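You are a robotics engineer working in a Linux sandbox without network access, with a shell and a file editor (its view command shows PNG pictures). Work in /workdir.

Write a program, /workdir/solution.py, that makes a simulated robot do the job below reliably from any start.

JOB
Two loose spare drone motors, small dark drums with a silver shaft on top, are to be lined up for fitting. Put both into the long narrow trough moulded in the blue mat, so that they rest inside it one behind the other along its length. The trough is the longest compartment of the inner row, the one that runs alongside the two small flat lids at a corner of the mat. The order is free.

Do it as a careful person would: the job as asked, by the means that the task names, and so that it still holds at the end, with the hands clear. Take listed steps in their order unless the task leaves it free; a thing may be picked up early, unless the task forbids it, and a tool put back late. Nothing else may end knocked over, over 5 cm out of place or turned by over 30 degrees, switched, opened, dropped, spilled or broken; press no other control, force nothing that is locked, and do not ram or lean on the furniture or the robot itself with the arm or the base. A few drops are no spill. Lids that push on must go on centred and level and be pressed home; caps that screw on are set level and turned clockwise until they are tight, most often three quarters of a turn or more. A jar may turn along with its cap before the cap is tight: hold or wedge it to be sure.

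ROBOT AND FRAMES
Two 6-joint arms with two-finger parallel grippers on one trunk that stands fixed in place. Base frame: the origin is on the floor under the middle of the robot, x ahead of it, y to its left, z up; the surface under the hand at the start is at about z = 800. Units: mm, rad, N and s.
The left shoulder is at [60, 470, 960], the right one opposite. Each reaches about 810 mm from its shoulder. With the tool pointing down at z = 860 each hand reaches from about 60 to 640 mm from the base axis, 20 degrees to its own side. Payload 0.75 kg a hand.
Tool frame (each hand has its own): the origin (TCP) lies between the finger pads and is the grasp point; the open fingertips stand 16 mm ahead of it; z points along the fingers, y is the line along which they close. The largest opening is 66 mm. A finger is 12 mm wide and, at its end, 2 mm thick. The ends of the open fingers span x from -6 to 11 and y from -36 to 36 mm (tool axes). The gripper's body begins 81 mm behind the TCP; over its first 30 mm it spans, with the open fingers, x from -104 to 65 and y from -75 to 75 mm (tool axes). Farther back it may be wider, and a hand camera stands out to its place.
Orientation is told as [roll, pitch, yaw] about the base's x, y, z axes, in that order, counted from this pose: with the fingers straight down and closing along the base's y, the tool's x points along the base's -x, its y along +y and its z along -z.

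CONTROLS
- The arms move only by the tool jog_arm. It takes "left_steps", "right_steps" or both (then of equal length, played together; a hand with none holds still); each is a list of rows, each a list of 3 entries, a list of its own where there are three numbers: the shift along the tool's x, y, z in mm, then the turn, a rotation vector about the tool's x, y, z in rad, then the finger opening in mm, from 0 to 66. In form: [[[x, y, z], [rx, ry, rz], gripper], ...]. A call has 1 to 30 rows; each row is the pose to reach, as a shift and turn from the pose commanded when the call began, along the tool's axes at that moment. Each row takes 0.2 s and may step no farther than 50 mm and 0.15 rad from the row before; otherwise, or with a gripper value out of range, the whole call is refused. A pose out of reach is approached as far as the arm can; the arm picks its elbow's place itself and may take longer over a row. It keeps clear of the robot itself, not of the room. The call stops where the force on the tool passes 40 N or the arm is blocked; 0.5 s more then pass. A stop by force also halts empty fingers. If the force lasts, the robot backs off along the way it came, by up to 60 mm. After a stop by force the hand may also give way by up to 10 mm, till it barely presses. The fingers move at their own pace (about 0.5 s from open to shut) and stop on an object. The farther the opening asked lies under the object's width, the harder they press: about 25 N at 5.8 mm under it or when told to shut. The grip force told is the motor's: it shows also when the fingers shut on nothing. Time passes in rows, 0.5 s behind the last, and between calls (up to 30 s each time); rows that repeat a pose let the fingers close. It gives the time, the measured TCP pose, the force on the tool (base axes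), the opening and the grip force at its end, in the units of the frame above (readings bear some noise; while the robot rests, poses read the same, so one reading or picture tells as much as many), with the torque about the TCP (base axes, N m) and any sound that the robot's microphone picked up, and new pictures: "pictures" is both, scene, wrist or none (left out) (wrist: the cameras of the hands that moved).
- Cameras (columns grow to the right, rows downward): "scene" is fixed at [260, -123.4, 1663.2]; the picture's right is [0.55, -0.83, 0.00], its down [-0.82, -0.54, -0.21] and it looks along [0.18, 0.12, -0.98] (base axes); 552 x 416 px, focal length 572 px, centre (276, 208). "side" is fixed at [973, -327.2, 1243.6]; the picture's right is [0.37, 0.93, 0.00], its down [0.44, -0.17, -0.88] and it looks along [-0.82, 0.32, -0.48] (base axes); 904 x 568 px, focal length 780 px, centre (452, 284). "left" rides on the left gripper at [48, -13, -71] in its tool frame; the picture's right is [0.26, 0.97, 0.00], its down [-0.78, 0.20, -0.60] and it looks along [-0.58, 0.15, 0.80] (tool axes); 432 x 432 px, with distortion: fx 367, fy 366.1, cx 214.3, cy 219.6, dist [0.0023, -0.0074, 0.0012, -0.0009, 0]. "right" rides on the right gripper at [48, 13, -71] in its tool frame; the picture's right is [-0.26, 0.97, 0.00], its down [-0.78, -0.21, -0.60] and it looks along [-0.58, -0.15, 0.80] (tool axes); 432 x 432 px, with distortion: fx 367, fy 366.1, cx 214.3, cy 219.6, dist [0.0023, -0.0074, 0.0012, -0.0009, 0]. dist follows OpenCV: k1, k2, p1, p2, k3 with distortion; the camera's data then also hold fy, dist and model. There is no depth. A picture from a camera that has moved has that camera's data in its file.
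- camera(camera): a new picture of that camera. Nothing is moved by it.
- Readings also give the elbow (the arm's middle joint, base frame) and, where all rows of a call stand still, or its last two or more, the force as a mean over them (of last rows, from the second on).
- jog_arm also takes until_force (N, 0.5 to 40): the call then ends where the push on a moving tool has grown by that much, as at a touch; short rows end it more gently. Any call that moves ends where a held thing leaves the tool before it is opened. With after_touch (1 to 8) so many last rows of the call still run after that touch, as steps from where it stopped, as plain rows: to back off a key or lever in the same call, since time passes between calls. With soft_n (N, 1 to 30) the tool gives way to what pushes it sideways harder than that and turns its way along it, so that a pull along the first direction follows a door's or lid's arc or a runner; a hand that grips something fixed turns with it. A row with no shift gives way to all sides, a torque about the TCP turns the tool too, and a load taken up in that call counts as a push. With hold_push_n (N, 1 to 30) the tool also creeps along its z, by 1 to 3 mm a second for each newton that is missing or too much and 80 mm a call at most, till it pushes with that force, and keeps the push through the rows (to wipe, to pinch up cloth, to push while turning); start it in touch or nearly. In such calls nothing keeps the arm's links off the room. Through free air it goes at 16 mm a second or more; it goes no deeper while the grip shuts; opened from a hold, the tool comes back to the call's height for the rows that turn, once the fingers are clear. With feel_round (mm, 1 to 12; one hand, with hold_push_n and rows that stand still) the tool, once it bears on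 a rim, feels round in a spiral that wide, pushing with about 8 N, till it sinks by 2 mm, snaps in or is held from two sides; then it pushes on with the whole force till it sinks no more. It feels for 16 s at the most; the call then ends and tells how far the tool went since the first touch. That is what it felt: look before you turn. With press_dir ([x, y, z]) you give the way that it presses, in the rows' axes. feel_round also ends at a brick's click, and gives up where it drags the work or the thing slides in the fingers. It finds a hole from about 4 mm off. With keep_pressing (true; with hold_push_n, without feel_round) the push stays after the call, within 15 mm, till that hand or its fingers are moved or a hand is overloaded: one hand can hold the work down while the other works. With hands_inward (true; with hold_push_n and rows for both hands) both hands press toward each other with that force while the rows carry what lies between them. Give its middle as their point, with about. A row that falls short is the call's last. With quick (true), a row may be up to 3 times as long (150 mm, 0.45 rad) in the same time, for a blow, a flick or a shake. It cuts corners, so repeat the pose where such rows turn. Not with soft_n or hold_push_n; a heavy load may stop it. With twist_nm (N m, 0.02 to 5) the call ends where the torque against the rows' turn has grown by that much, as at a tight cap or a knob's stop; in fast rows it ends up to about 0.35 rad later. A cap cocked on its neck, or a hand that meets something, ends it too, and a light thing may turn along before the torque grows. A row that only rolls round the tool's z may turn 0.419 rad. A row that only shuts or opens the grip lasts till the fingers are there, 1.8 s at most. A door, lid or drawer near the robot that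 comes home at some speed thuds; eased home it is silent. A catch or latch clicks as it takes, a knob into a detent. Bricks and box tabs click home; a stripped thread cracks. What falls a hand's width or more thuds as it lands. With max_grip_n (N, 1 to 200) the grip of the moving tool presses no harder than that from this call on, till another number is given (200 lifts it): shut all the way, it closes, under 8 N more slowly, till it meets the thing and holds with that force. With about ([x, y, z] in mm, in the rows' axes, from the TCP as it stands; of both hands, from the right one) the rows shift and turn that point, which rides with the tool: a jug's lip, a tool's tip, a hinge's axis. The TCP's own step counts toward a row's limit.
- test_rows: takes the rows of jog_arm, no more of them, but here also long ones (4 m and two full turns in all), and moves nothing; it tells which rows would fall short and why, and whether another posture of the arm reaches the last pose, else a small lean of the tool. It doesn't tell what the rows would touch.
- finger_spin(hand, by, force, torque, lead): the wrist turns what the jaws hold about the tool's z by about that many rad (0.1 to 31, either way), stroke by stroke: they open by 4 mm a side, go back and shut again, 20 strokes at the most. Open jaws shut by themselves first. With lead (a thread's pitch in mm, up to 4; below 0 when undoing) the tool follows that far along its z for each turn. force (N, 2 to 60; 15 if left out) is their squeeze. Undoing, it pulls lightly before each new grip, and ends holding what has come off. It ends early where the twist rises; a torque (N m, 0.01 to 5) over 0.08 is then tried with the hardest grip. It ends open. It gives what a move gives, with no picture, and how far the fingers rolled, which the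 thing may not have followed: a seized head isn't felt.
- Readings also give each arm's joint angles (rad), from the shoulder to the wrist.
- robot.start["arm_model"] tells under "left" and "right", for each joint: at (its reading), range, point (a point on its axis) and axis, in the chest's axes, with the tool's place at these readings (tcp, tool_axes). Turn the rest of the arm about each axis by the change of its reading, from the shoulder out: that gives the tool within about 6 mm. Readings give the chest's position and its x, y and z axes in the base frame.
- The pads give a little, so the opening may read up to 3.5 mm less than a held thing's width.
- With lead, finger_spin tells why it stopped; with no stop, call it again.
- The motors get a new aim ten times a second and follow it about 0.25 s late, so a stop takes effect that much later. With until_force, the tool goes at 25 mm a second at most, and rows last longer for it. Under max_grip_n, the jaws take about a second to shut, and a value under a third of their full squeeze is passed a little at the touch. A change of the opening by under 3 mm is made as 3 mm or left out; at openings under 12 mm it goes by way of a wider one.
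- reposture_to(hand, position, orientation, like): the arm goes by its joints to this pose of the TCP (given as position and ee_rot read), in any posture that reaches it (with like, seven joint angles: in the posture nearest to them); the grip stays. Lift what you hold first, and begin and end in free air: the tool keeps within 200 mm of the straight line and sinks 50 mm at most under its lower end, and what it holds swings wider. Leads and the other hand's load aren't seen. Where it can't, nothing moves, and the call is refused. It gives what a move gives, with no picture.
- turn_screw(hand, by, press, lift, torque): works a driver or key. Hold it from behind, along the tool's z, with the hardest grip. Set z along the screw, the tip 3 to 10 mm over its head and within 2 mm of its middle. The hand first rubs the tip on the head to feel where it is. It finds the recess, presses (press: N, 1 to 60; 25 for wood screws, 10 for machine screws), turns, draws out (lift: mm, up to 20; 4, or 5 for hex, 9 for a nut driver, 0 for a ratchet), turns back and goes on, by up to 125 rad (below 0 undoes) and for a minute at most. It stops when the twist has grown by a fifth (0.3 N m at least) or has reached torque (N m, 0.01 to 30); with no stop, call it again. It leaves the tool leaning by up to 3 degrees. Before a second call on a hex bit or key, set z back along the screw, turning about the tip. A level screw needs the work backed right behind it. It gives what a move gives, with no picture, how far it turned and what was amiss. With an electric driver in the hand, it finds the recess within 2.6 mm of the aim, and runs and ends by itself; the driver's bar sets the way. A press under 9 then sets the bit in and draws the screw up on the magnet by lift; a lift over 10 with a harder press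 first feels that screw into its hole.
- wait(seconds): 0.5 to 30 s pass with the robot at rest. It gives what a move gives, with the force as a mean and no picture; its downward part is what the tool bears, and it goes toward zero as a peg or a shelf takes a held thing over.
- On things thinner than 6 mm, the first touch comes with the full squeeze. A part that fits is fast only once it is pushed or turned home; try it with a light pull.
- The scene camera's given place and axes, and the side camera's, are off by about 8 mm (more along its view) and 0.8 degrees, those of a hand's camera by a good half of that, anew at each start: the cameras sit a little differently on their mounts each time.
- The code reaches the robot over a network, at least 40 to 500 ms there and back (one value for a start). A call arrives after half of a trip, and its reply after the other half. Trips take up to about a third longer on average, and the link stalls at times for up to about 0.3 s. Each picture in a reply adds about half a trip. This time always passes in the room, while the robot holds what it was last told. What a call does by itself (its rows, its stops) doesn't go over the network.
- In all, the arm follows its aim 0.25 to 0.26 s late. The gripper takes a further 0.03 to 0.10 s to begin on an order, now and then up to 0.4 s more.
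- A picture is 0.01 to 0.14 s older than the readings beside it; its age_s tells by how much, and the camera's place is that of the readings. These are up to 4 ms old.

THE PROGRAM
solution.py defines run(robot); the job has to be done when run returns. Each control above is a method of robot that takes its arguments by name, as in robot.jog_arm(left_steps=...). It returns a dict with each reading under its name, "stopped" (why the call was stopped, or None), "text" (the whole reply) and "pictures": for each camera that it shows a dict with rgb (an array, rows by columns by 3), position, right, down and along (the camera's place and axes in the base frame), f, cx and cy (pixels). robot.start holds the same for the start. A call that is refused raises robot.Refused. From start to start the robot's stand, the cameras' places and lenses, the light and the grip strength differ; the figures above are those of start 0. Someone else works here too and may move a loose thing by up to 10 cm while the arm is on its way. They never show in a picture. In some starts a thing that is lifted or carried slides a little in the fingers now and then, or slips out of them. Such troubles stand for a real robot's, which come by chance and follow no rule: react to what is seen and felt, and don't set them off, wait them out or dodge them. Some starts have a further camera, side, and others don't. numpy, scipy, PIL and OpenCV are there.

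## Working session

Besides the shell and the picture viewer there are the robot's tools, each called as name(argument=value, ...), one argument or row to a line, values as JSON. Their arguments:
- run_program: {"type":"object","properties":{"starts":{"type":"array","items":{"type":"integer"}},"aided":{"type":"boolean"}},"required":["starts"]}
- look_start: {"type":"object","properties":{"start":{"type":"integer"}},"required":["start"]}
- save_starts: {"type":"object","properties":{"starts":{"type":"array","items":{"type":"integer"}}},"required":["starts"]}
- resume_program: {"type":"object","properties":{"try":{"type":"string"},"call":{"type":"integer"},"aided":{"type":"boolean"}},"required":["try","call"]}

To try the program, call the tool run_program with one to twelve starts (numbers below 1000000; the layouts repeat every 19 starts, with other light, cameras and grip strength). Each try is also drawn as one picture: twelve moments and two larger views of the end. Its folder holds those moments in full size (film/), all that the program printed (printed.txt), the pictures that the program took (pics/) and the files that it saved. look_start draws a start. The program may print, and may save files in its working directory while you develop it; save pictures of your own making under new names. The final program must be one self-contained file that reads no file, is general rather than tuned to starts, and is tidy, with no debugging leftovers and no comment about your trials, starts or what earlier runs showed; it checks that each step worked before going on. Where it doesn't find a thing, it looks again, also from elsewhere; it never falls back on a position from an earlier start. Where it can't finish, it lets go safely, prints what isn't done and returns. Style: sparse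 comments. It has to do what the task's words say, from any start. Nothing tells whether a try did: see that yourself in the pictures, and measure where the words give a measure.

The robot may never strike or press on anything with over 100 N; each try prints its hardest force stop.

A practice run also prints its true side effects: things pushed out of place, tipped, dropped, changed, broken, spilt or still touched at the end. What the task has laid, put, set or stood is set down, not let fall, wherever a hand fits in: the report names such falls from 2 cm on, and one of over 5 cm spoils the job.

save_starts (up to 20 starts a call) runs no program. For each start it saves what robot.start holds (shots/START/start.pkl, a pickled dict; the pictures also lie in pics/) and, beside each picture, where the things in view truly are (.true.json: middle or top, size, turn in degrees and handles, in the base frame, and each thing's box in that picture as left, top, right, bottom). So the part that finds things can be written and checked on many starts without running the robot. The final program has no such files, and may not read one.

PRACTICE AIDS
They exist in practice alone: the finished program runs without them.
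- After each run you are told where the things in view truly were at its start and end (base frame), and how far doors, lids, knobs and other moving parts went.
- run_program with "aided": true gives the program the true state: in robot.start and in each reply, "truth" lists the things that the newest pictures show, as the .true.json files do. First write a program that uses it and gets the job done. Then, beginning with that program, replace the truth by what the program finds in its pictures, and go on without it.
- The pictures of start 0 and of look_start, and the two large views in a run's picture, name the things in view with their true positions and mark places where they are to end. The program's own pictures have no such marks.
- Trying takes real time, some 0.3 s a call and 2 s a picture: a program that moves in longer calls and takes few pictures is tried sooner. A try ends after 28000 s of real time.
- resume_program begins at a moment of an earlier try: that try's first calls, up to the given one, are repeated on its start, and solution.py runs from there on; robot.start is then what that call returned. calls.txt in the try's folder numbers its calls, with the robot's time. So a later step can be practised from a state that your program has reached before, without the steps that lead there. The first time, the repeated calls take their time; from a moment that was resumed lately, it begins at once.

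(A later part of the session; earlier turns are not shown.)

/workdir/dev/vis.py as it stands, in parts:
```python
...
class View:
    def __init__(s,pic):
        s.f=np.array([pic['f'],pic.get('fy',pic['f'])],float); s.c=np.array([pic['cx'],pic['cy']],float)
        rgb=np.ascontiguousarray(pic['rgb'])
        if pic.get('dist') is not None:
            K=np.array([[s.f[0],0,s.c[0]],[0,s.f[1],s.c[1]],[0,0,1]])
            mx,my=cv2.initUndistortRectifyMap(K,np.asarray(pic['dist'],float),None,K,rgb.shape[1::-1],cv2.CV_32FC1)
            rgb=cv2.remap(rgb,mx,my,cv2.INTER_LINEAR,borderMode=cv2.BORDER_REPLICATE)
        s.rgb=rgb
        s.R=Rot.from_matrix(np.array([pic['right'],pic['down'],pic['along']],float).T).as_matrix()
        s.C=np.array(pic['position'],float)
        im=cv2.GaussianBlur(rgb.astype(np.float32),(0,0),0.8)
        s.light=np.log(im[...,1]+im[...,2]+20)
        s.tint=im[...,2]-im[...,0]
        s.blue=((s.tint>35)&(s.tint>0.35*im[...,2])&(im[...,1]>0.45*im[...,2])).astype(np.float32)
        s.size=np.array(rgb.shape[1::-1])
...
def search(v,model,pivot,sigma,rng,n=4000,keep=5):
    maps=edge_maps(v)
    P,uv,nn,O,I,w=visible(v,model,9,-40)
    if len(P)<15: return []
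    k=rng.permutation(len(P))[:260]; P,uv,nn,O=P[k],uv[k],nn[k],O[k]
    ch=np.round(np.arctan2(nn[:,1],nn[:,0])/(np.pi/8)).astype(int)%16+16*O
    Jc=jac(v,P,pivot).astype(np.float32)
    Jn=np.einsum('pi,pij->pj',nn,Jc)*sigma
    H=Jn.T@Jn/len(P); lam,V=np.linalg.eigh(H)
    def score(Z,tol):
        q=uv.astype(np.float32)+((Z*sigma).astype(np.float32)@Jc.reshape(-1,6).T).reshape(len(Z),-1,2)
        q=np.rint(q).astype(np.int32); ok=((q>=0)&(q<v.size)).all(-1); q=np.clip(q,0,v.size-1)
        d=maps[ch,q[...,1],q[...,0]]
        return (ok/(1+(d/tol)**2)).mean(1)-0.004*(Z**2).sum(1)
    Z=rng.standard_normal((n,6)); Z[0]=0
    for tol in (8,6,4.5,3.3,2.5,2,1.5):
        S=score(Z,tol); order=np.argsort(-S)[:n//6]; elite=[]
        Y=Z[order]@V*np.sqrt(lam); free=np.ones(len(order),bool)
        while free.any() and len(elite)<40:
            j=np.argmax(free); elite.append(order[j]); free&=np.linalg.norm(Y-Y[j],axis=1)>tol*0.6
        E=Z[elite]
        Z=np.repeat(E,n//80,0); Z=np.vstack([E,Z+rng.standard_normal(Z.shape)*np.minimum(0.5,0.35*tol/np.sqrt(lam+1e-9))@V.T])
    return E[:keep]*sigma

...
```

```bash
cd /workdir; cat > dev/p1_vision.py <<'E'
"""Sets two drone motors into the long trough of the blue work mat.

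Every camera is placed against the mat's moulded edges, so all aiming is done in the mat's
frame: origin under its middle, x toward the trough, y toward the lids' corner, z up (mm).
"""
from collections import namedtuple

import cv2
import numpy as np
from scipy.spatial.transform import Rotation

TABLE_Z = 800.0
MAT_HALF = np.array([152.5, 225.0])
FLOOR = 2.0
TROUGH_LOW, TROUGH_HIGH = np.array([70.7, 48.1]), np.array([107.8, 218.9])
TROUGH_X = (TROUGH_LOW[0] + TROUGH_HIGH[0]) / 2
BERTHS = (72.0, 130.0, 196.0)  # places along the trough that the lids' tabs don't overhang
DRUM_R, RIM_R, DRUM_H, SHAFT_H = 14.0, 13.6, 18.0, 31.0
TIP_Z = 16.0

RIDGE, OUTLINE, RIM, FOOT = range(4)
# axis square to the edge, place on it, height, side of the lighter face, kind, stretches
MAT_EDGES = (
    (0, 65.9, 6.0, 1, RIDGE, ((-160, 214),)),
    (0, 70.7, 6.0, -1, RIDGE, ((52, 214), (-47, 41), (-138, -57), (-172, -147))),
    (0, 107.8, 5.9, 1, RIDGE, ((52, 80), (110, 154), (186, 214), (-47, 41), (-138, -57), (-172, -147))),
    (0, 113.6, 5.9, -1, RIDGE, ((-8, 70), (-172, -41))),
    (0, 144.8, 5.9, 1, RIDGE, ((-8, 70), (-172, -41))),
    (0, 110.8, 8.5, 1, RIDGE, ((110, 144), (185, 219))),
    (0, 103.8, 8.5, 1, RIDGE, ((91, 100), (166, 175))),
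    (0, -146.2, 3.0, -1, RIDGE, ((-170, 212),)),
    (1, 218.9, 5.5, 1, RIDGE, ((74, 104),)),
    (1, 219.7, 2.5, 1, RIDGE, ((-138, 60),)),
    (1, 48.1, 5.7, -1, RIDGE, ((74, 99),)),
    (1, 43.4, 5.7, 1, RIDGE, ((74, 99),)),
    (1, -51.2, 5.9, -1, RIDGE, ((74, 105),)),
    (1, -54.9, 5.9, 1, RIDGE, ((74, 105),)),
    (1, -141.4, 5.9, -1, RIDGE, ((74, 105),)),
    (1, -145.1, 5.9, 1, RIDGE, ((74, 105),)),
    (1, -175.5, 6.0, -1, RIDGE, ((-138, 58), (74, 105), (117, 142))),
    (1, -180.9, 6.0, 1, RIDGE, ((-138, 65),)),
    (1, 150.4, 8.5, 1, RIDGE, ((115, 150),)),
    (1, 147.7, 8.5, -1, RIDGE, ((115, 150),)),
    (1, 74.7, 8.5, 1, RIDGE, ((116, 143),)),
    (1, -11.0, 5.9, -1, RIDGE, ((117, 142),)),
    (1, -39.1, 5.9, 1, RIDGE, ((117, 142),)),
    (0, 152.5, 6.6, -1, OUTLINE, ((-215, 70),)),
    (0, 153.5, 9.6, -1, OUTLINE, ((78, 144), (154, 219))),
    (0, -152.5, 3.2, 1, OUTLINE, ((-170, 215),)),
    (1, 225.0, 3.5, -1, OUTLINE, ((-143, 60),)),
    (1, 225.0, 6.1, -1, OUTLINE, ((70, 108),)),
    (1, 224.8, 7.3, -1, OUTLINE, ((116, 150),)),
    (1, -225.0, 7.1, 1, OUTLINE, ((-143, 143),)),
)

Fit = namedtuple("Fit", "camera count share points")
norm = np.linalg.norm
inv = np.linalg.inv


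def rot(vector):
    return Rotation.from_rotvec(vector).as_matrix()


def rotvec(matrix):
    return Rotation.from_matrix(matrix).as_rotvec()


def frame(axes=np.eye(3), place=(0, 0, 0)):
    pose = np.eye(4)
    pose[:3, :3], pose[:3, 3] = axes, place
    return pose


def apply(pose, points):
    return np.asarray(points) @ pose[:3, :3].T + pose[:3, 3]


def nudge(pose, pivot, change):
    """Turns a pose about the pivot by change[:3] and shifts it by change[3:]."""
    turn = rot(change[:3])
    return frame(turn, pivot - turn @ pivot + change[3:]) @ pose


def spread(turn, shift):
    return np.r_[np.broadcast_to(turn, 3), np.broadcast_to(shift, 3)].astype(float)


# An edge model has a row for each point: place, tangent, way to the lighter side, kind.

def segment(start, end, light, kind, pitch=1.0):
    start, end = np.array(start, float), np.array(end, float)
    length = norm(end - start)
    rest = np.r_[(end - start) / length, light, kind]
    return np.array([np.r_[p, rest] for p in np.linspace(start, end, int(length / pitch) + 1)])


MAT_POINTS = np.vstack([
    segment(*[((at, t, z), (t, at, z))[axis] for t in stretch], np.eye(3)[axis] * side, kind)
    for axis, at, z, side, kind, stretches in MAT_EDGES for stretch in stretches])


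def mat_model(eye):
    model = MAT_POINTS.copy()
    faces_eye = ((eye - model[:, :3]) * model[:, 6:9]).sum(1) < 0
    model[faces_eye & (model[:, 9] == OUTLINE), 2] = 0.3
    return model


def finger_model(gap):
    parts = []
    for side in (-1, 1):
        y = side * gap / 2
        parts += [
            segment((-4.3, y, TIP_Z), (4.3, y, TIP_Z), (0, -side, 1), OUTLINE, 0.4),
            segment((-5.2, y, TIP_Z - 1), (-9, y, TIP_Z - 20), (-1, -side, 0), OUTLINE, 0.4),
            segment((4.6, y + side, TIP_Z - 1), (9.5, y + side * 7.3, TIP_Z - 20), (1, side, 0), OUTLINE, 0.4)]
    return np.vstack(parts)


def motor_model(eye):
    """The drum's visible rims, with the origin in the middle of its top."""
    rows = []
    for angle in np.linspace(0, 2 * np.pi, 120, endpoint=False):
        out = np.array([np.cos(angle), np.sin(angle), 0])
        along = np.array([-out[1], out[0], 0])
        near = out @ eye > DRUM_R + 0.15 * eye[2]
        if near:
            rows.append(np.r_[out * RIM_R, along, -out, RIM])
        elif out @ eye < DRUM_R:
            rows.append(np.r_[out * RIM_R, along, out, OUTLINE])
    return np.array(rows)


def sample(image, pixels):
    pixels = np.asarray(pixels, np.float32)
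    grid = pixels.reshape(-1, pixels.shape[-2], 2)
    return cv2.remap(image, grid, None, cv2.INTER_LINEAR, borderValue=0).reshape(pixels.shape[:-1])


class Picture:
    def __init__(self, data):
        self.f = np.array([data["f"], data.get("fy", data["f"])], float)
        self.centre = np.array([data["cx"], data["cy"]], float)
        axes = np.array([data["right"], data["down"], data["along"]], float).T
        self.told = frame(Rotation.from_matrix(axes).as_matrix(), data["position"])
        self.rgb = np.ascontiguousarray(data["rgb"][..., :3])
        self.size = np.array(self.rgb.shape[1::-1])
        if data.get("dist") is not None:
            lens = np.array([[self.f[0], 0, self.centre[0]], [0, self.f[1], self.centre[1]], [0, 0, 1]])
            maps = cv2.initUndistortRectifyMap(lens, np.asarray(data["dist"], float), None, lens,
                                               self.rgb.shape[1::-1], cv2.CV_32FC1)
            self.rgb = cv2.remap(self.rgb, *maps, cv2.INTER_LINEAR, borderMode=cv2.BORDER_REPLICATE)
        red, green, blue = cv2.split(cv2.GaussianBlur(self.rgb.astype(np.float32), (0, 0), 0.8))
        tint = blue - red
        bluish = (tint > 30) & (tint > 0.3 * blue) & (green > 0.45 * blue)
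        level = float(np.percentile(tint[bluish], 60)) if bluish.any() else 100.0
        self.blue = (bluish & (tint > 0.45 * level)).astype(np.float32)
        self.grey = ((tint < 0.3 * blue + 4) & (tint < 0.45 * level)).astype(np.float32)
        light = np.log(green + blue + 20)
        self.channels = (light, tint / (2 * level), np.log(red + 30) / 3, light / 3)
        self.distances = {}

    def project(self, camera, points):
        local = (points - camera[:3, 3]) @ camera[:3, :3]
        return local[..., :2] / np.maximum(local[..., 2:], 1e-3) * self.f + self.centre

    def inside(self, pixels, margin=0):
        return ((pixels > margin) & (pixels < self.size - 1 - margin)).all(-1)

    def in_view(self, camera, model, spacing, margin):
        """Evenly spaced model points with their pixels, normals in the picture and kinds."""
        points = model[:, :3]
        pixels = self.project(camera, points)
        along = self.project(camera, points + model[:, 3:6]) - pixels
        normals = along[:, ::-1] * (1, -1) / (norm(along, axis=1, keepdims=True) + 1e-9)
        normals *= np.sign(((self.project(camera, points + model[:, 6:9]) - pixels) * normals).sum(1))[:, None]
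        steps = np.minimum(norm(np.diff(pixels, axis=0, prepend=0), axis=1) / spacing, 1)
        keep = (np.diff(np.floor(np.cumsum(steps)), prepend=-1) > 0) & self.inside(pixels, margin)
        keep &= (points - camera[:3, 3]) @ camera[:3, 2] > 10
        return points[keep], pixels[keep], normals[keep], model[keep, 9].astype(int)

    def jacobian(self, camera, points, pivot):
        pixels = self.project(camera, points)
        return np.stack([(self.project(nudge(camera, pivot, step), points) - pixels) / step.max()
                         for step in np.diag(spread(1e-4, 1e-2))], -1)

    def edge_distances(self, kind):
        """Distance to the nearest edge of this kind, for each of 16 directions."""
        if kind not in self.distances:
            gx, gy = (cv2.Sobel(self.channels[kind], -1, *order) / 8 for order in ((1, 0), (0, 1)))
            strength = np.hypot(gx, gy)
            allowed, least = np.ones(strength.shape, bool), 0.025
            if kind == RIDGE:
                allowed = cv2.erode(self.blue, np.ones((5, 5))) > 0
                least = max(0.006, 3 * np.median(strength[allowed])) if allowed.any() else 1
            edges = cv2.Canny((gx * 1e4).astype(np.int16), (gy * 1e4).astype(np.int16),
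                              least * 0.7e4, least * 1.2e4, L2gradient=True) > 0
            self.distances[kind] = np.minimum(100, [cv2.distanceTransform(
                (~(edges & allowed & (gx * np.cos(a) + gy * np.sin(a) > 0.92 * strength))).astype(np.uint8),
                cv2.DIST_L2, 3) for a in np.arange(16) * np.pi / 8])
        return self.distances[kind]

    def search(self, camera, model, pivot, sigma):
        """Annealed random search for changes of the camera that lay the model on edges."""
        random = np.random.default_rng(0)
        points, pixels, normals, kinds = self.in_view(camera, model, 6, -40)
        if len(points) < 6:
            return []
        few = random.permutation(len(points))[:260]
        points, pixels, normals, kinds = points[few], pixels[few], normals[few], kinds[few]
        used, slot = np.unique(kinds, return_inverse=True)
        maps = np.concatenate([self.edge_distances(kind) for kind in used])
        layer = np.rint(np.arctan2(normals[:, 1], normals[:, 0]) * 8 / np.pi).astype(int) % 16 + 16 * slot
        jacobian = self.jacobian(camera, points, pivot) * sigma
        across = np.einsum("pi,pij->pj", normals, jacobian)
        gains, modes = np.linalg.eigh(across.T @ across / len(points))
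        gains = np.sqrt(np.abs(gains) + 1e-9)
        trials = random.standard_normal((4000, 6))
        for slack in (8, 6, 4.5, 3.3, 2.5, 2, 1.5):
            moved = pixels + (trials @ jacobian.reshape(-1, 6).T).reshape(len(trials), -1, 2)
            column, row = np.moveaxis(np.clip(np.rint(moved), 0, self.size - 1).astype(int), -1, 0)
            scores = (self.inside(moved) / (1 + (maps[layer, row, column] / slack) ** 2)).mean(1)
            ranked = trials[np.argsort(0.004 * (trials ** 2).sum(1) - scores)[:700]]
            best = []
            while len(ranked) and len(best) < 40:
                best.append(ranked[0])
                ranked = ranked[norm((ranked - ranked[0]) @ modes * gains, axis=1) > 0.6 * slack]
            trials = np.repeat(best, 50, axis=0)
            jitter = random.standard_normal(trials.shape) * np.minimum(0.5, 0.35 * slack / gains)
            trials = np.vstack([best, trials + jitter @ modes.T])
        return [trial * sigma for trial in best[:5]]

    def match(self, camera, model, reach):
        """Looks for each model point's edge along its normal."""
        points, pixels, normals, kinds = self.in_view(camera, model, 3, 3)
        offsets = np.arange(-reach - 3, reach + 3.1, 0.5)
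        line = pixels[:, None] + offsets[:, None] * normals[:, None]
        if not len(points):
            return points, pixels, normals, kinds > 0, kinds > 0
        values = np.choose(kinds[:, None], [sample(channel, line) for channel in self.channels])
        blue, inside = sample(self.blue, line) > 0.5, self.inside(line)
        high, low = blue[:, 12:], blue[:, :-12]
        valid = np.choose(kinds[:, None], [high & low, high & ~low, ~high, high]) & inside[:, 12:] & inside[:, :-12]
        slope, offsets = (values[:, 8:-4] - values[:, 4:-8]) / 2, offsets[7:-7]
        before, here, after = slope[:, :-2], slope[:, 1:-1], slope[:, 2:]
        peaks = here * ((here >= before) & (here >= after) & valid[:, 1:-1])
        at = np.arange(len(points)), (peaks * (1 - 0.4 * (offsets / reach) ** 2)).argmax(1)
        curve = np.minimum(before[at] - 2 * here[at] + after[at], -1e-6)
        offset = offsets[at[1]] + np.clip((before[at] - after[at]) / curve / 4, -0.5, 0.5)
        found = peaks[at] > np.where(kinds == RIDGE, 0.006, 0.02)
        shown = (kinds == RIM) | blue[:, -1] & (blue[:, 0] | (kinds != RIDGE))
        return points, pixels + offset[:, None] * normals, normals, found, shown

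    def refine(self, camera, model, pivot, sigma, change):
        for reach in (5, 3, 2.5, 2):
            points, targets, normals, found, shown = self.match(nudge(camera, pivot, change), model, reach)
            for _ in range(3):
                trial = nudge(camera, pivot, change)
                misses = ((targets - self.project(trial, points)) * normals).sum(1)
                rows = np.einsum("pi,pij->pj", normals, self.jacobian(trial, points, pivot + change[3:]))
                weights = 0.25 * found / (1 + (3 * misses / reach) ** 2)
                change = change + np.linalg.solve(rows.T * weights @ rows + np.diag(sigma ** -2),
                                                  rows.T @ (weights * misses) - change / sigma ** 2)
        good = found & (np.abs(misses) < 1.2)
        result = Fit(nudge(camera, pivot, change), int(good.sum()),
                     good.sum() / max(1, (shown | good).sum()), points[good])
        return result.count * np.sqrt(result.share) - 0.7 * ((change / sigma) ** 2).sum(), result

    def fit(self, camera, model, pivot, sigma):
        """The camera's pose in the model's frame, from a guess that is good to about sigma."""
        pivot = np.asarray(pivot, float)
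        starts = [np.zeros(6)] + self.search(camera, model, pivot, sigma)
        return max((self.refine(camera, model, pivot, sigma, start) for start in starts), key=lambda r: r[0])[1]


def find_mat(picture):
    """The mat's pose in the base frame and the camera's pose in the mat's, or None."""
    cell, cells = 5.0, 300
    ticks = (np.arange(cells) - cells // 2) * cell
    grid = np.stack([*np.meshgrid(ticks, ticks, indexing="ij"), np.full((cells, cells), 4.0)], -1)
    votes = 1.3 * picture.blue - 0.3
    box = tuple(int(n) | 1 for n in 2 * MAT_HALF[::-1] / cell)
    best = -np.inf, None
    for yaw in np.radians(np.arange(-90, 90, 2)):
        plan = frame(rot([0, 0, yaw]), (450, 0, TABLE_Z))
        cover = cv2.blur(sample(votes, picture.project(picture.told, apply(plan, grid))), box)
        peak = np.unravel_index(cover.argmax(), cover.shape)
        if cover[peak] > best[0]:
            best = cover[peak], plan @ frame(place=(*grid[peak][:2], 0))
    fits = []
    for mat in (best[1], best[1] @ frame(rot([0, 0, np.pi]))):
        camera = inv(mat) @ picture.told
        fits.append((mat, picture.fit(camera, mat_model(camera[:3, 3]), (0, 0, 0), spread(0.02, (6, 6, 12)))))
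    (_, worse), (mat, fit) = sorted(fits, key=lambda pair: pair[1].count)
    if fit.count < 150 or fit.share < 0.5 or fit.count < 1.15 * worse.count:
        return None
    seen = picture.told @ inv(fit.camera)
    mat = frame(rot([0, 0, np.arctan2(seen[1, 0], seen[0, 0])]), (*seen[:2, 3], TABLE_Z))
    return mat, fit.camera


def fit_motor(picture, camera, guess, sigma):
    """Refines the pose of a motor's top; the camera and the result share one frame."""
    local = inv(guess) @ camera
    fit = picture.fit(local, motor_model(local[:3, 3]), (0, 0, 0), sigma)
    return camera @ inv(fit.camera), fit
E
cat > dev/dbg.py <<'E'
import pickle,glob,json,time,sys
import numpy as np, cv2
np.set_printoptions(precision=1,suppress=True,linewidth=200)
def truth(s):
    T=[]
    for f in glob.glob(f'shots/{s}/pics/*.true.json'): T+=json.load(open(f))['things']
    return T
def overlay(pic,camera,model,scale=1,im=None):
    if im is None: im=cv2.resize(pic.rgb,None,fx=scale,fy=scale,interpolation=cv2.INTER_CUBIC)
    P,tg,n,ok,seen=pic.match(camera,model,2)
    for p,o in zip(pic.project(camera,P),ok):
        cv2.circle(im,tuple(np.int32(((p+.5)*scale-.5)*8)),5,(255,255,0) if o else (255,0,0),-1,cv2.LINE_AA,3)
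    return im
def tile(ims,cols,name):
    h=max(i.shape[0] for i in ims);w=max(i.shape[1] for i in ims)
    W=np.zeros((h*((len(ims)+cols-1)//cols),w*cols,3),np.uint8)
    for k,i in enumerate(ims): W[k//cols*h:k//cols*h+i.shape[0],k%cols*w:k%cols*w+i.shape[1]]=i
    cv2.imwrite(name,W[...,::-1])
E
cat > dev/t3.py <<'E'
import sys; sys.path.insert(0,'dev')
from p1_vision import *; from dbg import *; from base import pose
for s in range(20):
    d=pickle.load(open(f'shots/{s}/start.pkl','rb'))
    c=[t for t in truth(s) if t['name']=='silicone work mat'][0]['centre']
    t=time.time(); r=find_mat(Picture(d['pictures']['scene'])); t=time.time()-t
    msg='none' if r is None else f'{r[0][:2,3]-c[:2]} yaw {np.degrees(rotvec(r[0][:3,:3]))[2]:.1f}'
    pic=Picture(d['pictures']['right']); T=frame(*pose(d,'right')[::-1]); cam=inv(T)@pic.told
    f=pic.fit(cam,finger_model(66),(0,0,16),spread(.008,5))
    D=cam@inv(f.camera)
    print(s,msg,round(t,1),'| fingers',apply(D,[0,0,16.]),np.degrees(rotvec(D[:3,:3])),f.count,round(f.share,2),(f.points[:,1]<0).sum())
L=pickle.load(open('runs/002_start0/log.pkl','rb')); ims=[]
O=frame(place=(447.5,-225,800))
for r in L[1:]:
    if 'right' not in (r.get('pictures') or {}): continue
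    pic=Picture(r['pictures']['right']); T=frame(*pose(r,'right')[::-1]); cam=inv(T)@pic.told
    fm=finger_model(r['right_finger_gap']); f=pic.fit(cam,fm,(0,0,16),spread(.008,5)); D=cam@inv(f.camera)
    cam=inv(O)@pic.told; g=pic.fit(cam,mat_model(cam[:3,3]),(inv(O)@T)[:3,3],spread(.05,10)); Tt=O@g.camera@inv(f.camera)
    print(r['tag'].ljust(10),apply(D,[0,0,16.]),f.count,round(f.share,2),'| tool',Tt[:3,3]-T[:3,3],np.degrees(rotvec(Tt[:3,:3]@T[:3,:3].T)),g.count,round(g.share,2))
    im=overlay(pic,f.camera,fm); im=overlay(pic,g.camera,mat_model(cam[:3,3]),1,im)
    for t in r['truth']:
        if t['name']=='spare motor':
            G=frame(place=np.r_[np.array(t['centre'][:2])-O[:2,3],20])
            if not pic.inside(pic.project(g.camera,G[:3,3]),15): continue
            Mo,m=fit_motor(pic,g.camera,G,spread(.001,3)); print('      motor',Mo[:3,3]-G[:3,3],m.count,round(m.share,2),'ray',(G[:3,3]-g.camera[:3,3]))
            im=overlay(pic,m.camera,motor_model(m.camera[:3,3]),1,im)
    ims.append(im)
tile(ims,4,'m0.png')
E
python3 dev/t3.py
```

```text
0 [0.7 8.4] yaw 0.1 1.5 | fingers [5.9 5.4 9.6] [ 0.2  0.2 -0.2] 112 0.98 57
1 [-11.3   0.6] yaw -0.3 1.2 | fingers [ 4.2 -4.3 17.5] [ 0.3  0.1 -0.2] 75 0.88 33
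2 [-8.2  2.8] yaw 0.1 1.8 | fingers [-2.2  1.8 22.9] [ 0.2  0.2 -0.2] 95 0.98 48
3 [-10.8   7.4] yaw -0.5 1.7 | fingers [ 6.   2.1 17.5] [ 0.4  0.1 -0.3] 96 0.92 50
4 [1.8 3.3] yaw -0.1 1.2 | fingers [-4.2 -2.2 25.4] [ 0. -0. -0.] 47 0.84 9
5 [12.2  5.4] yaw -0.2 1.8 | fingers [-0. -0. 16.] [0.  0.2 0.1] 92 0.97 52
6 [-5.9  9. ] yaw -0.1 1.3 | fingers [ 7.9 -2.2 18.4] [0.2 0.1 0. ] 81 0.88 33
7 [ 5.  -3.4] yaw 0.4 1.6 | fingers [ 1.  -2.2 22.4] [0.1 0.1 0.1] 92 0.95 47
8 [-18.4  -3.8] yaw 0.2 1.6 | fingers [ 2.4 -3.7 20. ] [0.1 0.2 0.1] 89 0.89 45
9 [-8.3 -4. ] yaw -0.7 1.8 | fingers [ 3.6 -1.9 23.8] [0.1 0.1 0.1] 90 0.94 46
10 [-2.2 10.4] yaw -0.1 1.6 | fingers [ 6.8  0.4 16.9] [ 0.2  0.2 -0. ] 91 0.95 43
11 [-17.3  -2.4] yaw -0.5 1.5 | fingers [ 2.   0.  22.7] [ 0.2  0.2 -0.1] 93 0.96 48
12 [-3.3  0.8] yaw 0.8 1.6 | fingers [-0.9  2.9 19.9] [ 0.3  0.  -0.2] 80 0.93 49
13 [10.2 -1.3] yaw 0.8 1.4 | fingers [ 8.1 -5.7 13.4] [ 0.2  0.1 -0.2] 74 0.86 30
14 [-7.4 10.8] yaw 0.3 1.3 | fingers [ 3.7  9.  18.1] [ 0.1  0.1 -0.1] 101 0.99 50
15 [4.1 8.3] yaw 0.2 1.1 | fingers [ 3.8 -2.9 19.2] [ 0.2  0.2 -0. ] 96 0.95 52
16 [ -6.6 -14.9] yaw 0.7 1.1 | fingers [ 6.8 -1.7 10.1] [0.2 0.3 0.1] 96 0.83 47
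17 [ 5.3 -4.7] yaw 0.2 1.1 | fingers [ 2.3  3.9 16.5] [-0.1  0.1  0.3] 94 1.0 52
18 [-1.  -2.6] yaw 0.0 1.0 | fingers [ 9.3  3.2 11.1] [ 0.4  0.3 -0.2] 104 0.89 49
19 [18.2 -5.3] yaw 0.6 1.9 | fingers [ 1.  -0.7 25.4] [-0.1  0.1  0.3] 80 0.94 47
high       [6.5 5.4 9.4] 111 0.97 | tool [-2.2 -4.1  0.8] [-1.3  3.9 -2.1] 578 0.99
      motor [ 0.4  0.4 -1.5] 38 1.0 ray [  99.9   33.6 -247.8]
mid        [6.2 5.5 9.9] 112 0.98 | tool [-1.9 -5.8 -0.5] [-1.2  3.7 -2.1] 576 1.0
      motor [ 0.9  0.2 -2.6] 48 0.98 ray [  79.8    2.9 -176.2]
mid2       [6.2 5.1 9.6] 112 0.98 | tool [-2.6 -5.2 -0.1] [-1.   3.7 -2.1] 523 0.93
      motor [ 0.1  0.4 -2.2] 44 1.0 ray [  18.4   13.8 -148.5]
mid3       [6.  5.6 9.7] 112 0.98 | tool [-3.6 -3.5 -1.3] [-0.2  3.2 -2.4] 614 0.99
mid3       [6.3 5.3 9.6] 89 0.96 | tool [-3.7 -1.1  0.6] [ 0.3  3.5 -2.7] 634 0.96
lean       [5.4 5.4 9.4] 40 0.87 | tool [-0.3 -9.5 -4.8] [-0.7  3.2 -2.7] 588 0.99
overmotor  [ 5.2  5.2 10.2] 94 0.91 | tool [ 0.2 -8.5 -4.8] [-1.1  3.  -3.4] 426 0.96
overtrough [ 5.   5.4 11.6] 52 0.84 | tool [-0.1 -7.5 -6.2] [-0.2  3.3 -2.8] 427 0.99
overtrough [5.9 5.  9.5] 80 0.8 | tool [-0.4 -9.5 -5.2] [-0.2  2.6 -2.5] 375 0.99
overtrough [5.5 4.9 9.6] 74 0.82 | tool [-0.3 -9.6 -5.2] [-0.7  2.7 -2.4] 336 0.99
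up         [ 0.1  0.2 16. ] 2 0.11 | tool [ 7.9 -7.8 -9.3] [-0.3  3.4 -2.7] 684 0.99
      motor [ 0.3 -0.5 -1.6] 51 0.98 ray [  44.8  149.1 -181.3]
spin       [ 6.7  4.8 10.5] 51 0.84 | tool [ 1.2 -2.8 -3.7] [ 0.   4.4 -2.3] 909 1.0
spin       [ 7.   3.3 10. ] 103 1.0 | tool [ 5.  -3.6 -2.1] [ 1.2  3.8 -2. ] 339 0.99
      motor [ 0.3  0.5 -2.1] 49 1.0 ray [ -29.6  102.3 -214.9]
      motor [ 0.4  0.2 -0.9] 27 1.0 ray [ -92.6   20.3 -214.9]
far        [7.5 3.5 9.8] 108 1.0 | tool [ 5.9 -4.7 -2.6] [ 1.1  4.  -1.9] 443 0.87
      motor [ 0.5 -0.1 -1.2] 50 1.0 ray [ -81.7   54.9 -173.5]
      motor [ 0.3  0.1 -1.7] 42 1.0 ray [-144.7  -27.1 -173.5]
far        [7.1 3.4 9.9] 111 0.97 | tool [ 6.7 -3.9 -2.9] [ 0.9  5.1 -1.9] 497 0.91
far        [7.  3.3 9.9] 110 0.97 | tool [10.8 12.9 11.6] [ 0.8  9.2 -2.5] 139 0.74
      motor [0. 0. 0.] 0 0.0 ray [ -53.8   46.4 -135.5]
      motor [0. 0. 0.] 0 0.0 ray [-116.8  -35.6 -135.5]
```

```bash
cd /workdir; sed -i 's/DRUM_R, RIM_R, DRUM_H, SHAFT_H = 14.0, 13.6, 18.0, 31.0/DRUM_R, RIM_R, DRUM_H, SHAFT_H = 14.0, 13.6, 16.3, 31.0/' dev/p1_vision.py
cat >> dev/p1_vision.py <<'E'


def spot_motors(picture, camera):
    """Standing motors: spoked grey discs with the mat round them. Gives their tops, best first."""
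    reach = MAT_HALF + 25
    grid = np.stack(np.meshgrid(*[np.arange(-r, r) for r in reach], [FLOOR + DRUM_H], indexing="ij"), -1)[:, :, 0]
    pixels = picture.project(camera, grid)
    radius = np.hypot(*np.mgrid[-21:22, -21:22])

    def mean(image, inner, outer):
        kernel = ((radius >= inner) & (radius <= outer)).astype(np.float32)
        return cv2.filter2D(sample(image, pixels), -1, kernel / kernel.sum())

    light = picture.channels[RIDGE]
    disc = mean(picture.grey, 0, 12)
    ring = mean(picture.blue, 16, 21)
    scores = disc - mean(picture.grey, 16, 21) * 0.5
    grain = mean(np.abs(light - cv2.GaussianBlur(light, (0, 0), 3)) * picture.grey, 0, 9)
    tops = []
    scores[(disc < 0.6) | (ring < 0.35)] = 0
    while scores.max() > 0.4 and len(tops) < 8:
        peak = np.unravel_index(scores.argmax(), scores.shape)
        tops.append((grid[peak], scores[peak], disc[peak], ring[peak], grain[peak]))
        scores[norm(grid - grid[peak], axis=-1) < 24] = 0
    return tops
E
cat > dev/t4.py <<'E'
import sys; sys.path.insert(0,'dev')
from p1_vision import *; from dbg import *; from base import pose
def rep(tag,pic,cam,T,O):
    ms=np.array([t['centre'][:2] for t in T if t['name']=='spare motor']).reshape(-1,2)-O
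    out=[]
    for p,*q in spot_motors(pic,cam):
        d=norm(ms-p[:2],axis=1).min() if len(ms) else 999
        out.append(('OK ' if d<6 else 'FP ')+f'{d:.1f} '+' '.join(f'{x:.2f}' for x in q))
    print(tag,' | '.join(out))
for s in range(20):
    d=pickle.load(open(f'shots/{s}/start.pkl','rb')); T=truth(s)
    c=[t for t in T if t['name']=='silicone work mat'][0]['centre']
    pic=Picture(d['pictures']['scene']); mat,cam=find_mat(pic); rep(s,pic,cam,T,[447.5,c[1]])
L=pickle.load(open('runs/002_start0/log.pkl','rb')); O=frame(place=(447.5,-225,800))
for r in L[1:]:
  for c in r.get('pictures') or {}:
    pic=Picture(r['pictures'][c]); cam=inv(O)@pic.told
    if c=='scene':
        m=find_mat(pic)
        if m is None: print('no mat'); continue
        cam=m[1]
    else: cam=pic.fit(cam,mat_model(cam[:3,3]),pose(r,'right')[0]-O[:3,3],spread(.05,10)).camera
    rep(c+' '+r['tag'],pic,cam,r['truth'],O[:2,3])
E
python3 dev/t4.py
```

```text
0 OK 0.0 1.00 1.00 1.00 0.28 | OK 0.0 0.99 0.99 1.00 0.30 | FP 172.6 0.93 0.98 0.86 0.10 | FP 103.3 0.81 1.00 0.57 0.18 | FP 50.8 0.77 1.00 0.50 0.04 | FP 70.8 0.73 0.99 0.46 0.04 | FP 205.7 0.73 0.99 0.44 0.03 | FP 224.5 0.71 1.00 0.38 0.11
1 OK 2.2 0.95 0.95 0.98 0.32 | OK 1.4 0.91 0.91 0.99 0.25 | FP 321.4 0.55 0.86 0.35 0.07 | FP 284.0 0.55 0.86 0.35 0.08 | FP 249.2 0.55 0.86 0.35 0.10 | FP 218.0 0.55 0.86 0.35 0.11 | FP 193.0 0.55 0.85 0.35 0.15 | FP 346.2 0.54 0.84 0.36 0.11
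2 OK 0.0 0.99 0.99 1.00 0.28 | OK 1.0 0.98 0.98 1.00 0.27 | FP 187.1 0.72 1.00 0.41 0.04 | FP 240.0 0.72 1.00 0.41 0.05 | FP 197.5 0.71 1.00 0.37 0.04 | FP 256.8 0.70 0.99 0.38 0.05 | FP 319.8 0.66 0.96 0.35 0.14 | FP 179.2 0.64 0.94 0.35 0.14
3 OK 1.0 0.98 0.98 1.00 0.32 | OK 1.0 0.97 0.97 1.00 0.31 | FP 283.0 0.72 0.99 0.42 0.05 | FP 230.1 0.69 1.00 0.35 0.03 | FP 344.4 0.63 0.81 0.36 0.07 | FP 167.4 0.63 0.79 0.35 0.16 | FP 371.6 0.57 0.83 0.36 0.07 | FP 254.1 0.55 0.86 0.35 0.06
4 OK 1.0 0.93 0.93 1.00 0.25 | OK 1.0 0.91 0.91 1.00 0.22 | FP 75.2 0.76 1.00 0.46 0.03 | FP 235.1 0.75 0.99 0.47 0.03 | FP 186.6 0.74 1.00 0.44 0.03 | FP 111.5 0.74 1.00 0.46 0.04 | FP 211.2 0.70 0.99 0.39 0.06 | FP 154.7 0.70 1.00 0.35 0.06
5 OK 0.0 0.98 0.98 1.00 0.34 | OK 1.0 0.98 0.98 0.99 0.25 | FP 119.4 0.75 0.99 0.47 0.05 | FP 85.7 0.74 0.99 0.48 0.05 | FP 159.7 0.74 1.00 0.46 0.05 | FP 143.9 0.73 0.99 0.45 0.09 | FP 122.4 0.73 1.00 0.44 0.04 | FP 235.5 0.72 1.00 0.44 0.07
6 OK 1.0 0.95 0.95 1.00 0.20 | OK 1.4 0.95 0.95 1.00 0.20 | FP 217.6 0.95 1.00 0.79 0.04 | FP 155.7 0.86 1.00 0.59 0.14 | FP 268.0 0.80 0.99 0.44 0.13 | FP 152.0 0.73 1.00 0.40 0.09 | FP 326.7 0.69 0.98 0.35 0.06 | FP 219.8 0.62 0.87 0.35 0.06
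7 OK 1.0 0.99 0.99 1.00 0.24 | OK 1.0 0.99 0.99 1.00 0.26 | FP 335.8 0.80 1.00 0.46 0.14 | FP 101.0 0.76 1.00 0.50 0.04 | FP 251.3 0.74 1.00 0.42 0.04 | FP 231.5 0.72 0.99 0.41 0.19 | FP 313.9 0.72 0.94 0.49 0.11 | FP 70.7 0.70 1.00 0.37 0.03
8 OK 1.0 1.00 1.00 0.97 0.41 | OK 0.0 0.99 0.99 0.96 0.46 | FP 33.4 0.72 1.00 0.41 0.05 | FP 228.6 0.72 0.99 0.37 0.20 | FP 313.4 0.72 0.99 0.42 0.07 | FP 256.9 0.71 0.99 0.38 0.16 | FP 272.6 0.69 0.98 0.36 0.07 | FP 68.5 0.68 0.99 0.35 0.08
9 OK 1.4 1.00 1.00 0.98 0.31 | OK 1.4 0.99 0.99 0.97 0.31 | FP 341.0 0.62 0.78 0.36 0.10 | FP 297.9 0.60 0.78 0.37 0.11 | FP 297.3 0.56 0.88 0.35 0.04 | FP 325.2 0.56 0.87 0.37 0.03 | FP 269.1 0.56 0.87 0.35 0.06 | FP 352.6 0.56 0.88 0.35 0.04
10 OK 1.0 0.96 0.96 1.00 0.20 | OK 1.0 0.96 0.96 1.00 0.16 | FP 245.8 0.94 1.00 0.73 0.06 | FP 170.4 0.86 1.00 0.63 0.19 | FP 160.6 0.76 1.00 0.45 0.04 | FP 149.1 0.72 0.99 0.40 0.12 | FP 219.5 0.72 0.91 0.53 0.14 | FP 275.6 0.66 0.89 0.40 0.14
11 OK 1.0 1.00 1.00 0.95 0.42 | OK 1.4 1.00 1.00 0.96 0.36 | FP 319.4 0.75 0.99 0.43 0.12 | FP 344.8 0.68 0.97 0.35 0.12 | FP 171.9 0.57 0.80 0.35 0.12 | FP 340.5 0.56 0.85 0.37 0.12 | FP 157.8 0.53 0.84 0.36 0.12 | FP 273.8 0.53 0.81 0.36 0.15
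12 OK 1.0 1.00 1.00 0.95 0.38 | OK 1.4 0.94 0.94 0.96 0.23 | FP 224.9 0.78 0.98 0.35 0.16 | FP 255.2 0.73 1.00 0.35 0.11 | FP 313.2 0.69 0.99 0.36 0.08 | FP 277.3 0.68 0.97 0.35 0.12 | FP 275.2 0.58 0.88 0.36 0.08 | FP 207.3 0.54 0.85 0.35 0.07
13 OK 1.0 1.00 1.00 0.99 0.34 | OK 1.4 0.99 0.99 1.00 0.43 | FP 345.1 0.65 0.85 0.35 0.07 | FP 368.1 0.65 0.81 0.35 0.15 | FP 360.0 0.62 0.82 0.35 0.08 | FP 151.1 0.56 0.80 0.36 0.16 | FP 324.0 0.56 0.87 0.35 0.04 | FP 211.8 0.55 0.86 0.35 0.08
14 OK 1.4 1.00 1.00 0.99 0.46 | OK 0.0 1.00 1.00 0.98 0.45 | FP 170.1 0.60 0.79 0.35 0.14 | FP 293.5 0.55 0.87 0.36 0.07 | FP 327.0 0.55 0.86 0.36 0.07 | FP 353.6 0.55 0.87 0.35 0.07 | FP 271.9 0.55 0.86 0.35 0.07 | FP 156.5 0.55 0.85 0.36 0.14
15 OK 1.4 0.98 0.98 1.00 0.36 | OK 1.4 0.96 0.96 1.00 0.33 | FP 130.7 0.74 1.00 0.44 0.05 | FP 166.8 0.74 1.00 0.44 0.07 | FP 162.4 0.70 1.00 0.36 0.04 | FP 194.6 0.69 0.99 0.36 0.05 | FP 370.6 0.64 0.86 0.35 0.12 | FP 345.8 0.61 0.80 0.35 0.08
16 OK 0.0 0.98 0.98 1.00 0.26 | OK 0.0 0.98 0.98 1.00 0.36 | FP 144.3 0.74 0.99 0.46 0.05 | FP 99.3 0.74 1.00 0.47 0.05 | FP 186.3 0.74 0.99 0.46 0.06 | FP 262.3 0.74 0.99 0.48 0.05 | FP 131.0 0.72 1.00 0.42 0.04 | FP 152.8 0.72 1.00 0.42 0.09
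17 OK 1.0 1.00 1.00 1.00 0.27 | OK 1.0 0.99 0.99 0.98 0.33 | FP 260.4 0.72 1.00 0.40 0.07 | FP 214.2 0.70 0.99 0.36 0.12 | FP 220.2 0.63 0.93 0.36 0.08 | FP 155.9 0.56 0.86 0.35 0.18 | FP 331.5 0.55 0.86 0.35 0.06 | FP 182.2 0.53 0.84 0.35 0.08
18 OK 1.0 0.97 0.97 1.00 0.37 | OK 0.0 0.96 0.96 1.00 0.30 | FP 205.4 0.74 0.99 0.46 0.07 | FP 162.8 0.72 0.99 0.43 0.04 | FP 176.2 0.70 1.00 0.36 0.08 | FP 172.7 0.69 1.00 0.35 0.03 | FP 219.8 0.69 1.00 0.36 0.04 | FP 310.1 0.68 0.98 0.36 0.04
19 OK 0.0 0.99 0.99 1.00 0.33 | OK 1.0 0.98 0.98 1.00 0.32 | FP 123.7 0.74 0.99 0.46 0.04 | FP 178.5 0.73 1.00 0.43 0.04 | FP 152.4 0.72 1.00 0.39 0.08 | FP 202.1 0.66 0.97 0.35 0.10 | FP 198.2 0.64 0.81 0.36 0.15 | FP 198.0 0.60 0.92 0.35 0.06
right high OK 0.0 1.00 1.00 1.00 0.23 | FP 44.9 0.78 0.99 0.51 0.01 | FP 184.3 0.78 1.00 0.49 0.02 | OK 2.0 0.73 0.73 0.60 0.24 | FP 121.0 0.66 0.82 0.35 0.03 | FP 148.4 0.57 0.87 0.36 0.15 | FP 216.3 0.55 0.86 0.35 0.06 | FP 247.7 0.54 0.86 0.35 0.06
right mid OK 1.0 0.99 0.99 1.00 0.30 | FP 114.0 0.81 1.00 0.60 0.01 | FP 33.2 0.81 1.00 0.38 0.02 | OK 2.0 0.74 0.75 0.56 0.26 | FP 69.4 0.68 0.85 0.35 0.02 | FP 145.8 0.60 0.91 0.36 0.12 | FP 142.3 0.55 0.87 0.35 0.03 | FP 150.2 0.55 0.83 0.35 0.09
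right mid2 OK 2.0 0.93 0.93 0.69 0.24 | FP 72.1 0.90 1.00 0.45 0.01 | FP 119.9 0.82 0.99 0.63 0.01 | FP 93.9 0.65 0.80 0.36 0.02 | FP 147.5 0.59 0.89 0.36 0.13 | FP 152.0 0.55 0.87 0.35 0.03 | FP 175.0 0.55 0.86 0.36 0.03 | FP 165.6 0.55 0.86 0.35 0.10
right mid3 FP 106.8 0.88 1.00 0.49 0.01 | FP 239.3 0.82 0.98 0.63 0.01 | FP 119.5 0.67 0.83 0.36 0.03 | FP 260.6 0.56 0.88 0.35 0.03 | FP 270.7 0.55 0.84 0.36 0.09 | FP 281.6 0.55 0.86 0.35 0.02 | FP 173.7 0.53 0.84 0.36 0.10 | FP 250.2 0.53 0.84 0.36 0.10
right mid3 FP 193.5 0.87 1.00 0.48 0.01 | FP 334.5 0.74 0.99 0.48 0.01 | FP 341.5 0.69 0.87 0.36 0.03 | FP 199.5 0.68 0.84 0.36 0.03 | FP 277.6 0.55 0.84 0.36 0.10 | FP 355.9 0.53 0.84 0.36 0.05 | FP 300.5 0.52 0.83 0.36 0.10 | FP 256.9 0.52 0.83 0.36 0.11
right lean FP 135.3 0.68 0.93 0.37 0.01 | FP 72.9 0.58 0.82 0.35 0.02 | FP 139.9 0.55 0.86 0.36 0.09 | FP 105.3 0.53 0.84 0.37 0.05 | FP 136.1 0.53 0.85 0.35 0.05 | FP 147.8 0.53 0.83 0.36 0.09 | FP 158.2 0.52 0.82 0.36 0.10
scene overmotor OK 0.0 0.99 0.99 1.00 0.34 | OK 0.0 0.96 0.99 0.89 0.30 | FP 159.2 0.75 1.00 0.48 0.06 | FP 100.3 0.75 1.00 0.47 0.05 | FP 43.3 0.75 1.00 0.49 0.05 | FP 132.7 0.73 0.99 0.45 0.05 | FP 147.4 0.72 0.99 0.44 0.07 | FP 47.5 0.69 0.88 0.55 0.17
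right overmotor FP 140.7 0.78 1.00 0.36 0.01 | FP 23.3 0.71 0.80 0.36 0.01 | FP 66.3 0.61 0.83 0.35 0.04 | FP 98.7 0.59 0.91 0.35 0.06 | FP 157.3 0.56 0.87 0.35 0.04 | FP 154.3 0.54 0.84 0.36 0.08 | FP 166.0 0.54 0.85 0.35 0.08 | FP 126.6 0.52 0.83 0.36 0.07
right overtrough FP 104.3 0.80 0.94 0.35 0.01 | FP 182.2 0.56 0.84 0.35 0.07 | FP 166.4 0.56 0.87 0.36 0.07 | FP 159.0 0.53 0.84 0.37 0.07 | FP 160.8 0.52 0.84 0.36 0.08 | FP 191.0 0.45 0.61 0.36 0.08
scene overtrough OK 0.0 1.00 1.00 1.00 0.37 | OK 0.0 0.99 0.99 1.00 0.29 | FP 77.0 0.78 0.98 0.56 0.03 | FP 89.0 0.77 1.00 0.49 0.03 | FP 114.0 0.75 1.00 0.45 0.04 | FP 125.2 0.74 0.94 0.52 0.17 | FP 99.7 0.69 0.99 0.35 0.13 | FP 347.0 0.67 0.85 0.35 0.08
right overtrough FP 128.3 0.70 0.87 0.35 0.04 | FP 165.4 0.60 0.88 0.35 0.09 | FP 158.1 0.51 0.81 0.36 0.08
right overtrough FP 148.7 0.67 0.87 0.35 0.02 | FP 125.3 0.55 0.69 0.35 0.04 | FP 157.0 0.54 0.86 0.36 0.08
right up OK 0.0 0.95 0.97 0.53 0.25 | FP 44.7 0.69 0.83 0.36 0.06 | FP 200.8 0.61 0.90 0.36 0.14 | FP 69.8 0.60 0.84 0.35 0.04 | FP 233.7 0.58 0.85 0.35 0.10 | FP 216.4 0.55 0.83 0.35 0.14 | FP 97.3 0.54 0.85 0.35 0.06 | FP 167.3 0.52 0.83 0.36 0.11
right spin FP 122.4 0.82 1.00 0.57 0.01 | FP 165.1 0.64 0.87 0.35 0.10 | FP 195.3 0.62 0.84 0.35 0.13 | FP 295.7 0.59 0.84 0.36 0.04 | FP 176.9 0.58 0.83 0.35 0.11 | FP 271.2 0.56 0.87 0.35 0.03 | FP 166.0 0.55 0.87 0.35 0.04 | FP 218.9 0.55 0.87 0.35 0.03
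right spin OK 0.0 0.99 0.99 0.80 0.27 | OK 1.4 0.86 1.00 0.60 0.27 | FP 164.0 0.80 0.99 0.56 0.01 | FP 175.8 0.70 0.87 0.35 0.02 | FP 177.5 0.67 0.85 0.36 0.04 | FP 23.9 0.66 0.96 0.36 0.02 | FP 89.9 0.56 0.88 0.35 0.02 | FP 137.1 0.56 0.88 0.36 0.03
right far OK 1.0 0.96 0.97 0.76 0.25 | OK 1.4 0.90 0.99 0.63 0.30 | FP 168.4 0.87 1.00 0.51 0.00 | FP 64.7 0.76 0.80 0.35 0.02 | FP 26.7 0.75 1.00 0.44 0.01 | FP 176.0 0.66 0.82 0.35 0.06 | FP 38.9 0.55 0.86 0.35 0.03 | FP 40.2 0.54 0.86 0.35 0.03
scene far OK 0.0 1.00 1.00 1.00 0.36 | OK 0.0 0.99 0.99 1.00 0.30 | FP 120.2 0.75 1.00 0.44 0.04 | FP 85.3 0.74 1.00 0.46 0.04 | FP 100.2 0.72 0.98 0.46 0.13 | FP 123.3 0.72 1.00 0.37 0.13 | FP 347.0 0.68 0.85 0.35 0.08 | FP 127.5 0.64 0.95 0.36 0.05
right far FP 182.0 0.82 0.89 0.47 0.01 | FP 65.1 0.79 0.99 0.57 0.01 | FP 62.0 0.73 1.00 0.41 0.01 | FP 186.6 0.62 0.65 0.39 0.05 | FP 61.3 0.60 0.91 0.36 0.02 | FP 41.4 0.54 0.85 0.35 0.02
scene far OK 0.0 0.99 0.99 1.00 0.30 | OK 1.0 0.97 0.99 0.95 0.36 | FP 176.6 0.76 1.00 0.47 0.04 | FP 100.0 0.75 0.99 0.49 0.06 | FP 169.1 0.74 0.99 0.45 0.05 | FP 107.9 0.74 0.77 0.91 0.18 | FP 146.9 0.74 1.00 0.43 0.09 | FP 42.2 0.73 0.98 0.47 0.17
right far FP 121.8 0.87 0.95 0.53 0.01 | FP 41.3 0.81 0.98 0.62 0.01 | FP 24.7 0.77 0.95 0.42 0.27 | FP 23.5 0.68 0.68 0.45 0.27 | FP 74.5 0.53 0.84 0.35 0.02 | FP 45.9 0.42 0.71 0.36 0.03
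```

```bash
cd /workdir; cat > dev/t5.py <<'E'
import sys; sys.path.insert(0,'dev')
from p1_vision import *; from dbg import *; from base import pose
ims=[]
def crop(pic,cam,p):
    g=np.stack([*np.meshgrid(np.arange(-20,20,.2),np.arange(-20,20,.2),indexing='ij'),np.zeros((200,200))],-1)+p
    uv=pic.project(cam,g).astype(np.float32)
    ims.append(cv2.remap(pic.rgb,uv,None,cv2.INTER_CUBIC))
    out=[]
    for r in (5,7,9,11):
        a=np.arange(64)*np.pi/32; q=p+np.stack([r*np.cos(a),r*np.sin(a),0*a],-1)
        out.append(sample(pic.channels[0],pic.project(cam,q)))
    F=np.abs(np.fft.rfft(np.array(out),axis=1))[:,1:20].mean(0)/32
    print(np.round(F*100).astype(int))
for s in (0,1,4,6,8,10,11,14):
    d=pickle.load(open(f'shots/{s}/start.pkl','rb')); T=truth(s)
    pic=Picture(d['pictures']['scene']); mat,cam=find_mat(pic)
    crop(pic,cam,spot_motors(pic,cam)[0][0])
L=pickle.load(open('runs/002_start0/log.pkl','rb')); O=frame(place=(447.5,-225,800))
for r in L[1:]:
    if 'right' not in (r.get('pictures') or {}) or r['tag'] not in('high','mid','mid2','up','spin','far'): continue
    pic=Picture(r['pictures']['right']); cam=inv(O)@pic.told
    cam=pic.fit(cam,mat_model(cam[:3,3]),pose(r,'right')[0]-O[:3,3],spread(.05,10)).camera
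    for m in spot_motors(pic,cam):
        if m[4]>.2 and m[1]>.8:
            Mo,f=fit_motor(pic,cam,frame(place=m[0]),spread(.001,3)); crop(pic,cam,Mo[:3,3])
tile(ims,8,'m0.png')
E
python3 dev/t5.py
```

```text
[14 13  7  6  5  8  4  6  2  1  3  7  2  1  1  1  0  1  1]
[39 14 11  6  4  3  2  1  2  1  1  0  1  1  1  0  1  0  0]
[24  8  7 10  6  3  3  1  3  2  3  2  3  1  1  1  1  1  1]
[20  9 13 10  8  6  4  6  3  2  5  3  3  2  1  1  0  0  0]
[28  6  8  7  5  7  5  4  3  2  3  3  3  1  1  1  1  0  1]
[16  9  3 12  4  5  4  3  2  1  4  3  2  1  0  0  1  1  0]
[27 12  5  7  4  3  3  3  2  1  1  4  1  1  1  1  0  0  1]
[41  5  4  7  7  2  4  3  2  2  3  2  3  1  1  0  1  0  0]
[14 10 16 13 11 20  5  3  4  4  7 27  4  3  5  3  3  4  2]
[15  7 16 14 17 32 14 13  5  9  5 45  3  5  4  6  3  6  4]
[72 60 45 24 23 39 25 18  7  8 20 39 14  8  5  9  8  8  4]
[17 14 13 14 22 23  9  5  6 10 20 31  8  6  2  6  4  4  2]
[24 16 13 16 21 25  8  5  5 11 14 35  6  8  5  4  5  5  2]
[33 17 14 12  9 16  3  8  7  4 10 15  3  4  3  3  2  3  1]
[39 16 16 16 13 20 10  6  8  9 11 22  9  2  1  2  1  2  1]
[28 19 23 17 20 22 11  9  8  6 12 34  6  3  3  4  4  6  2]
```

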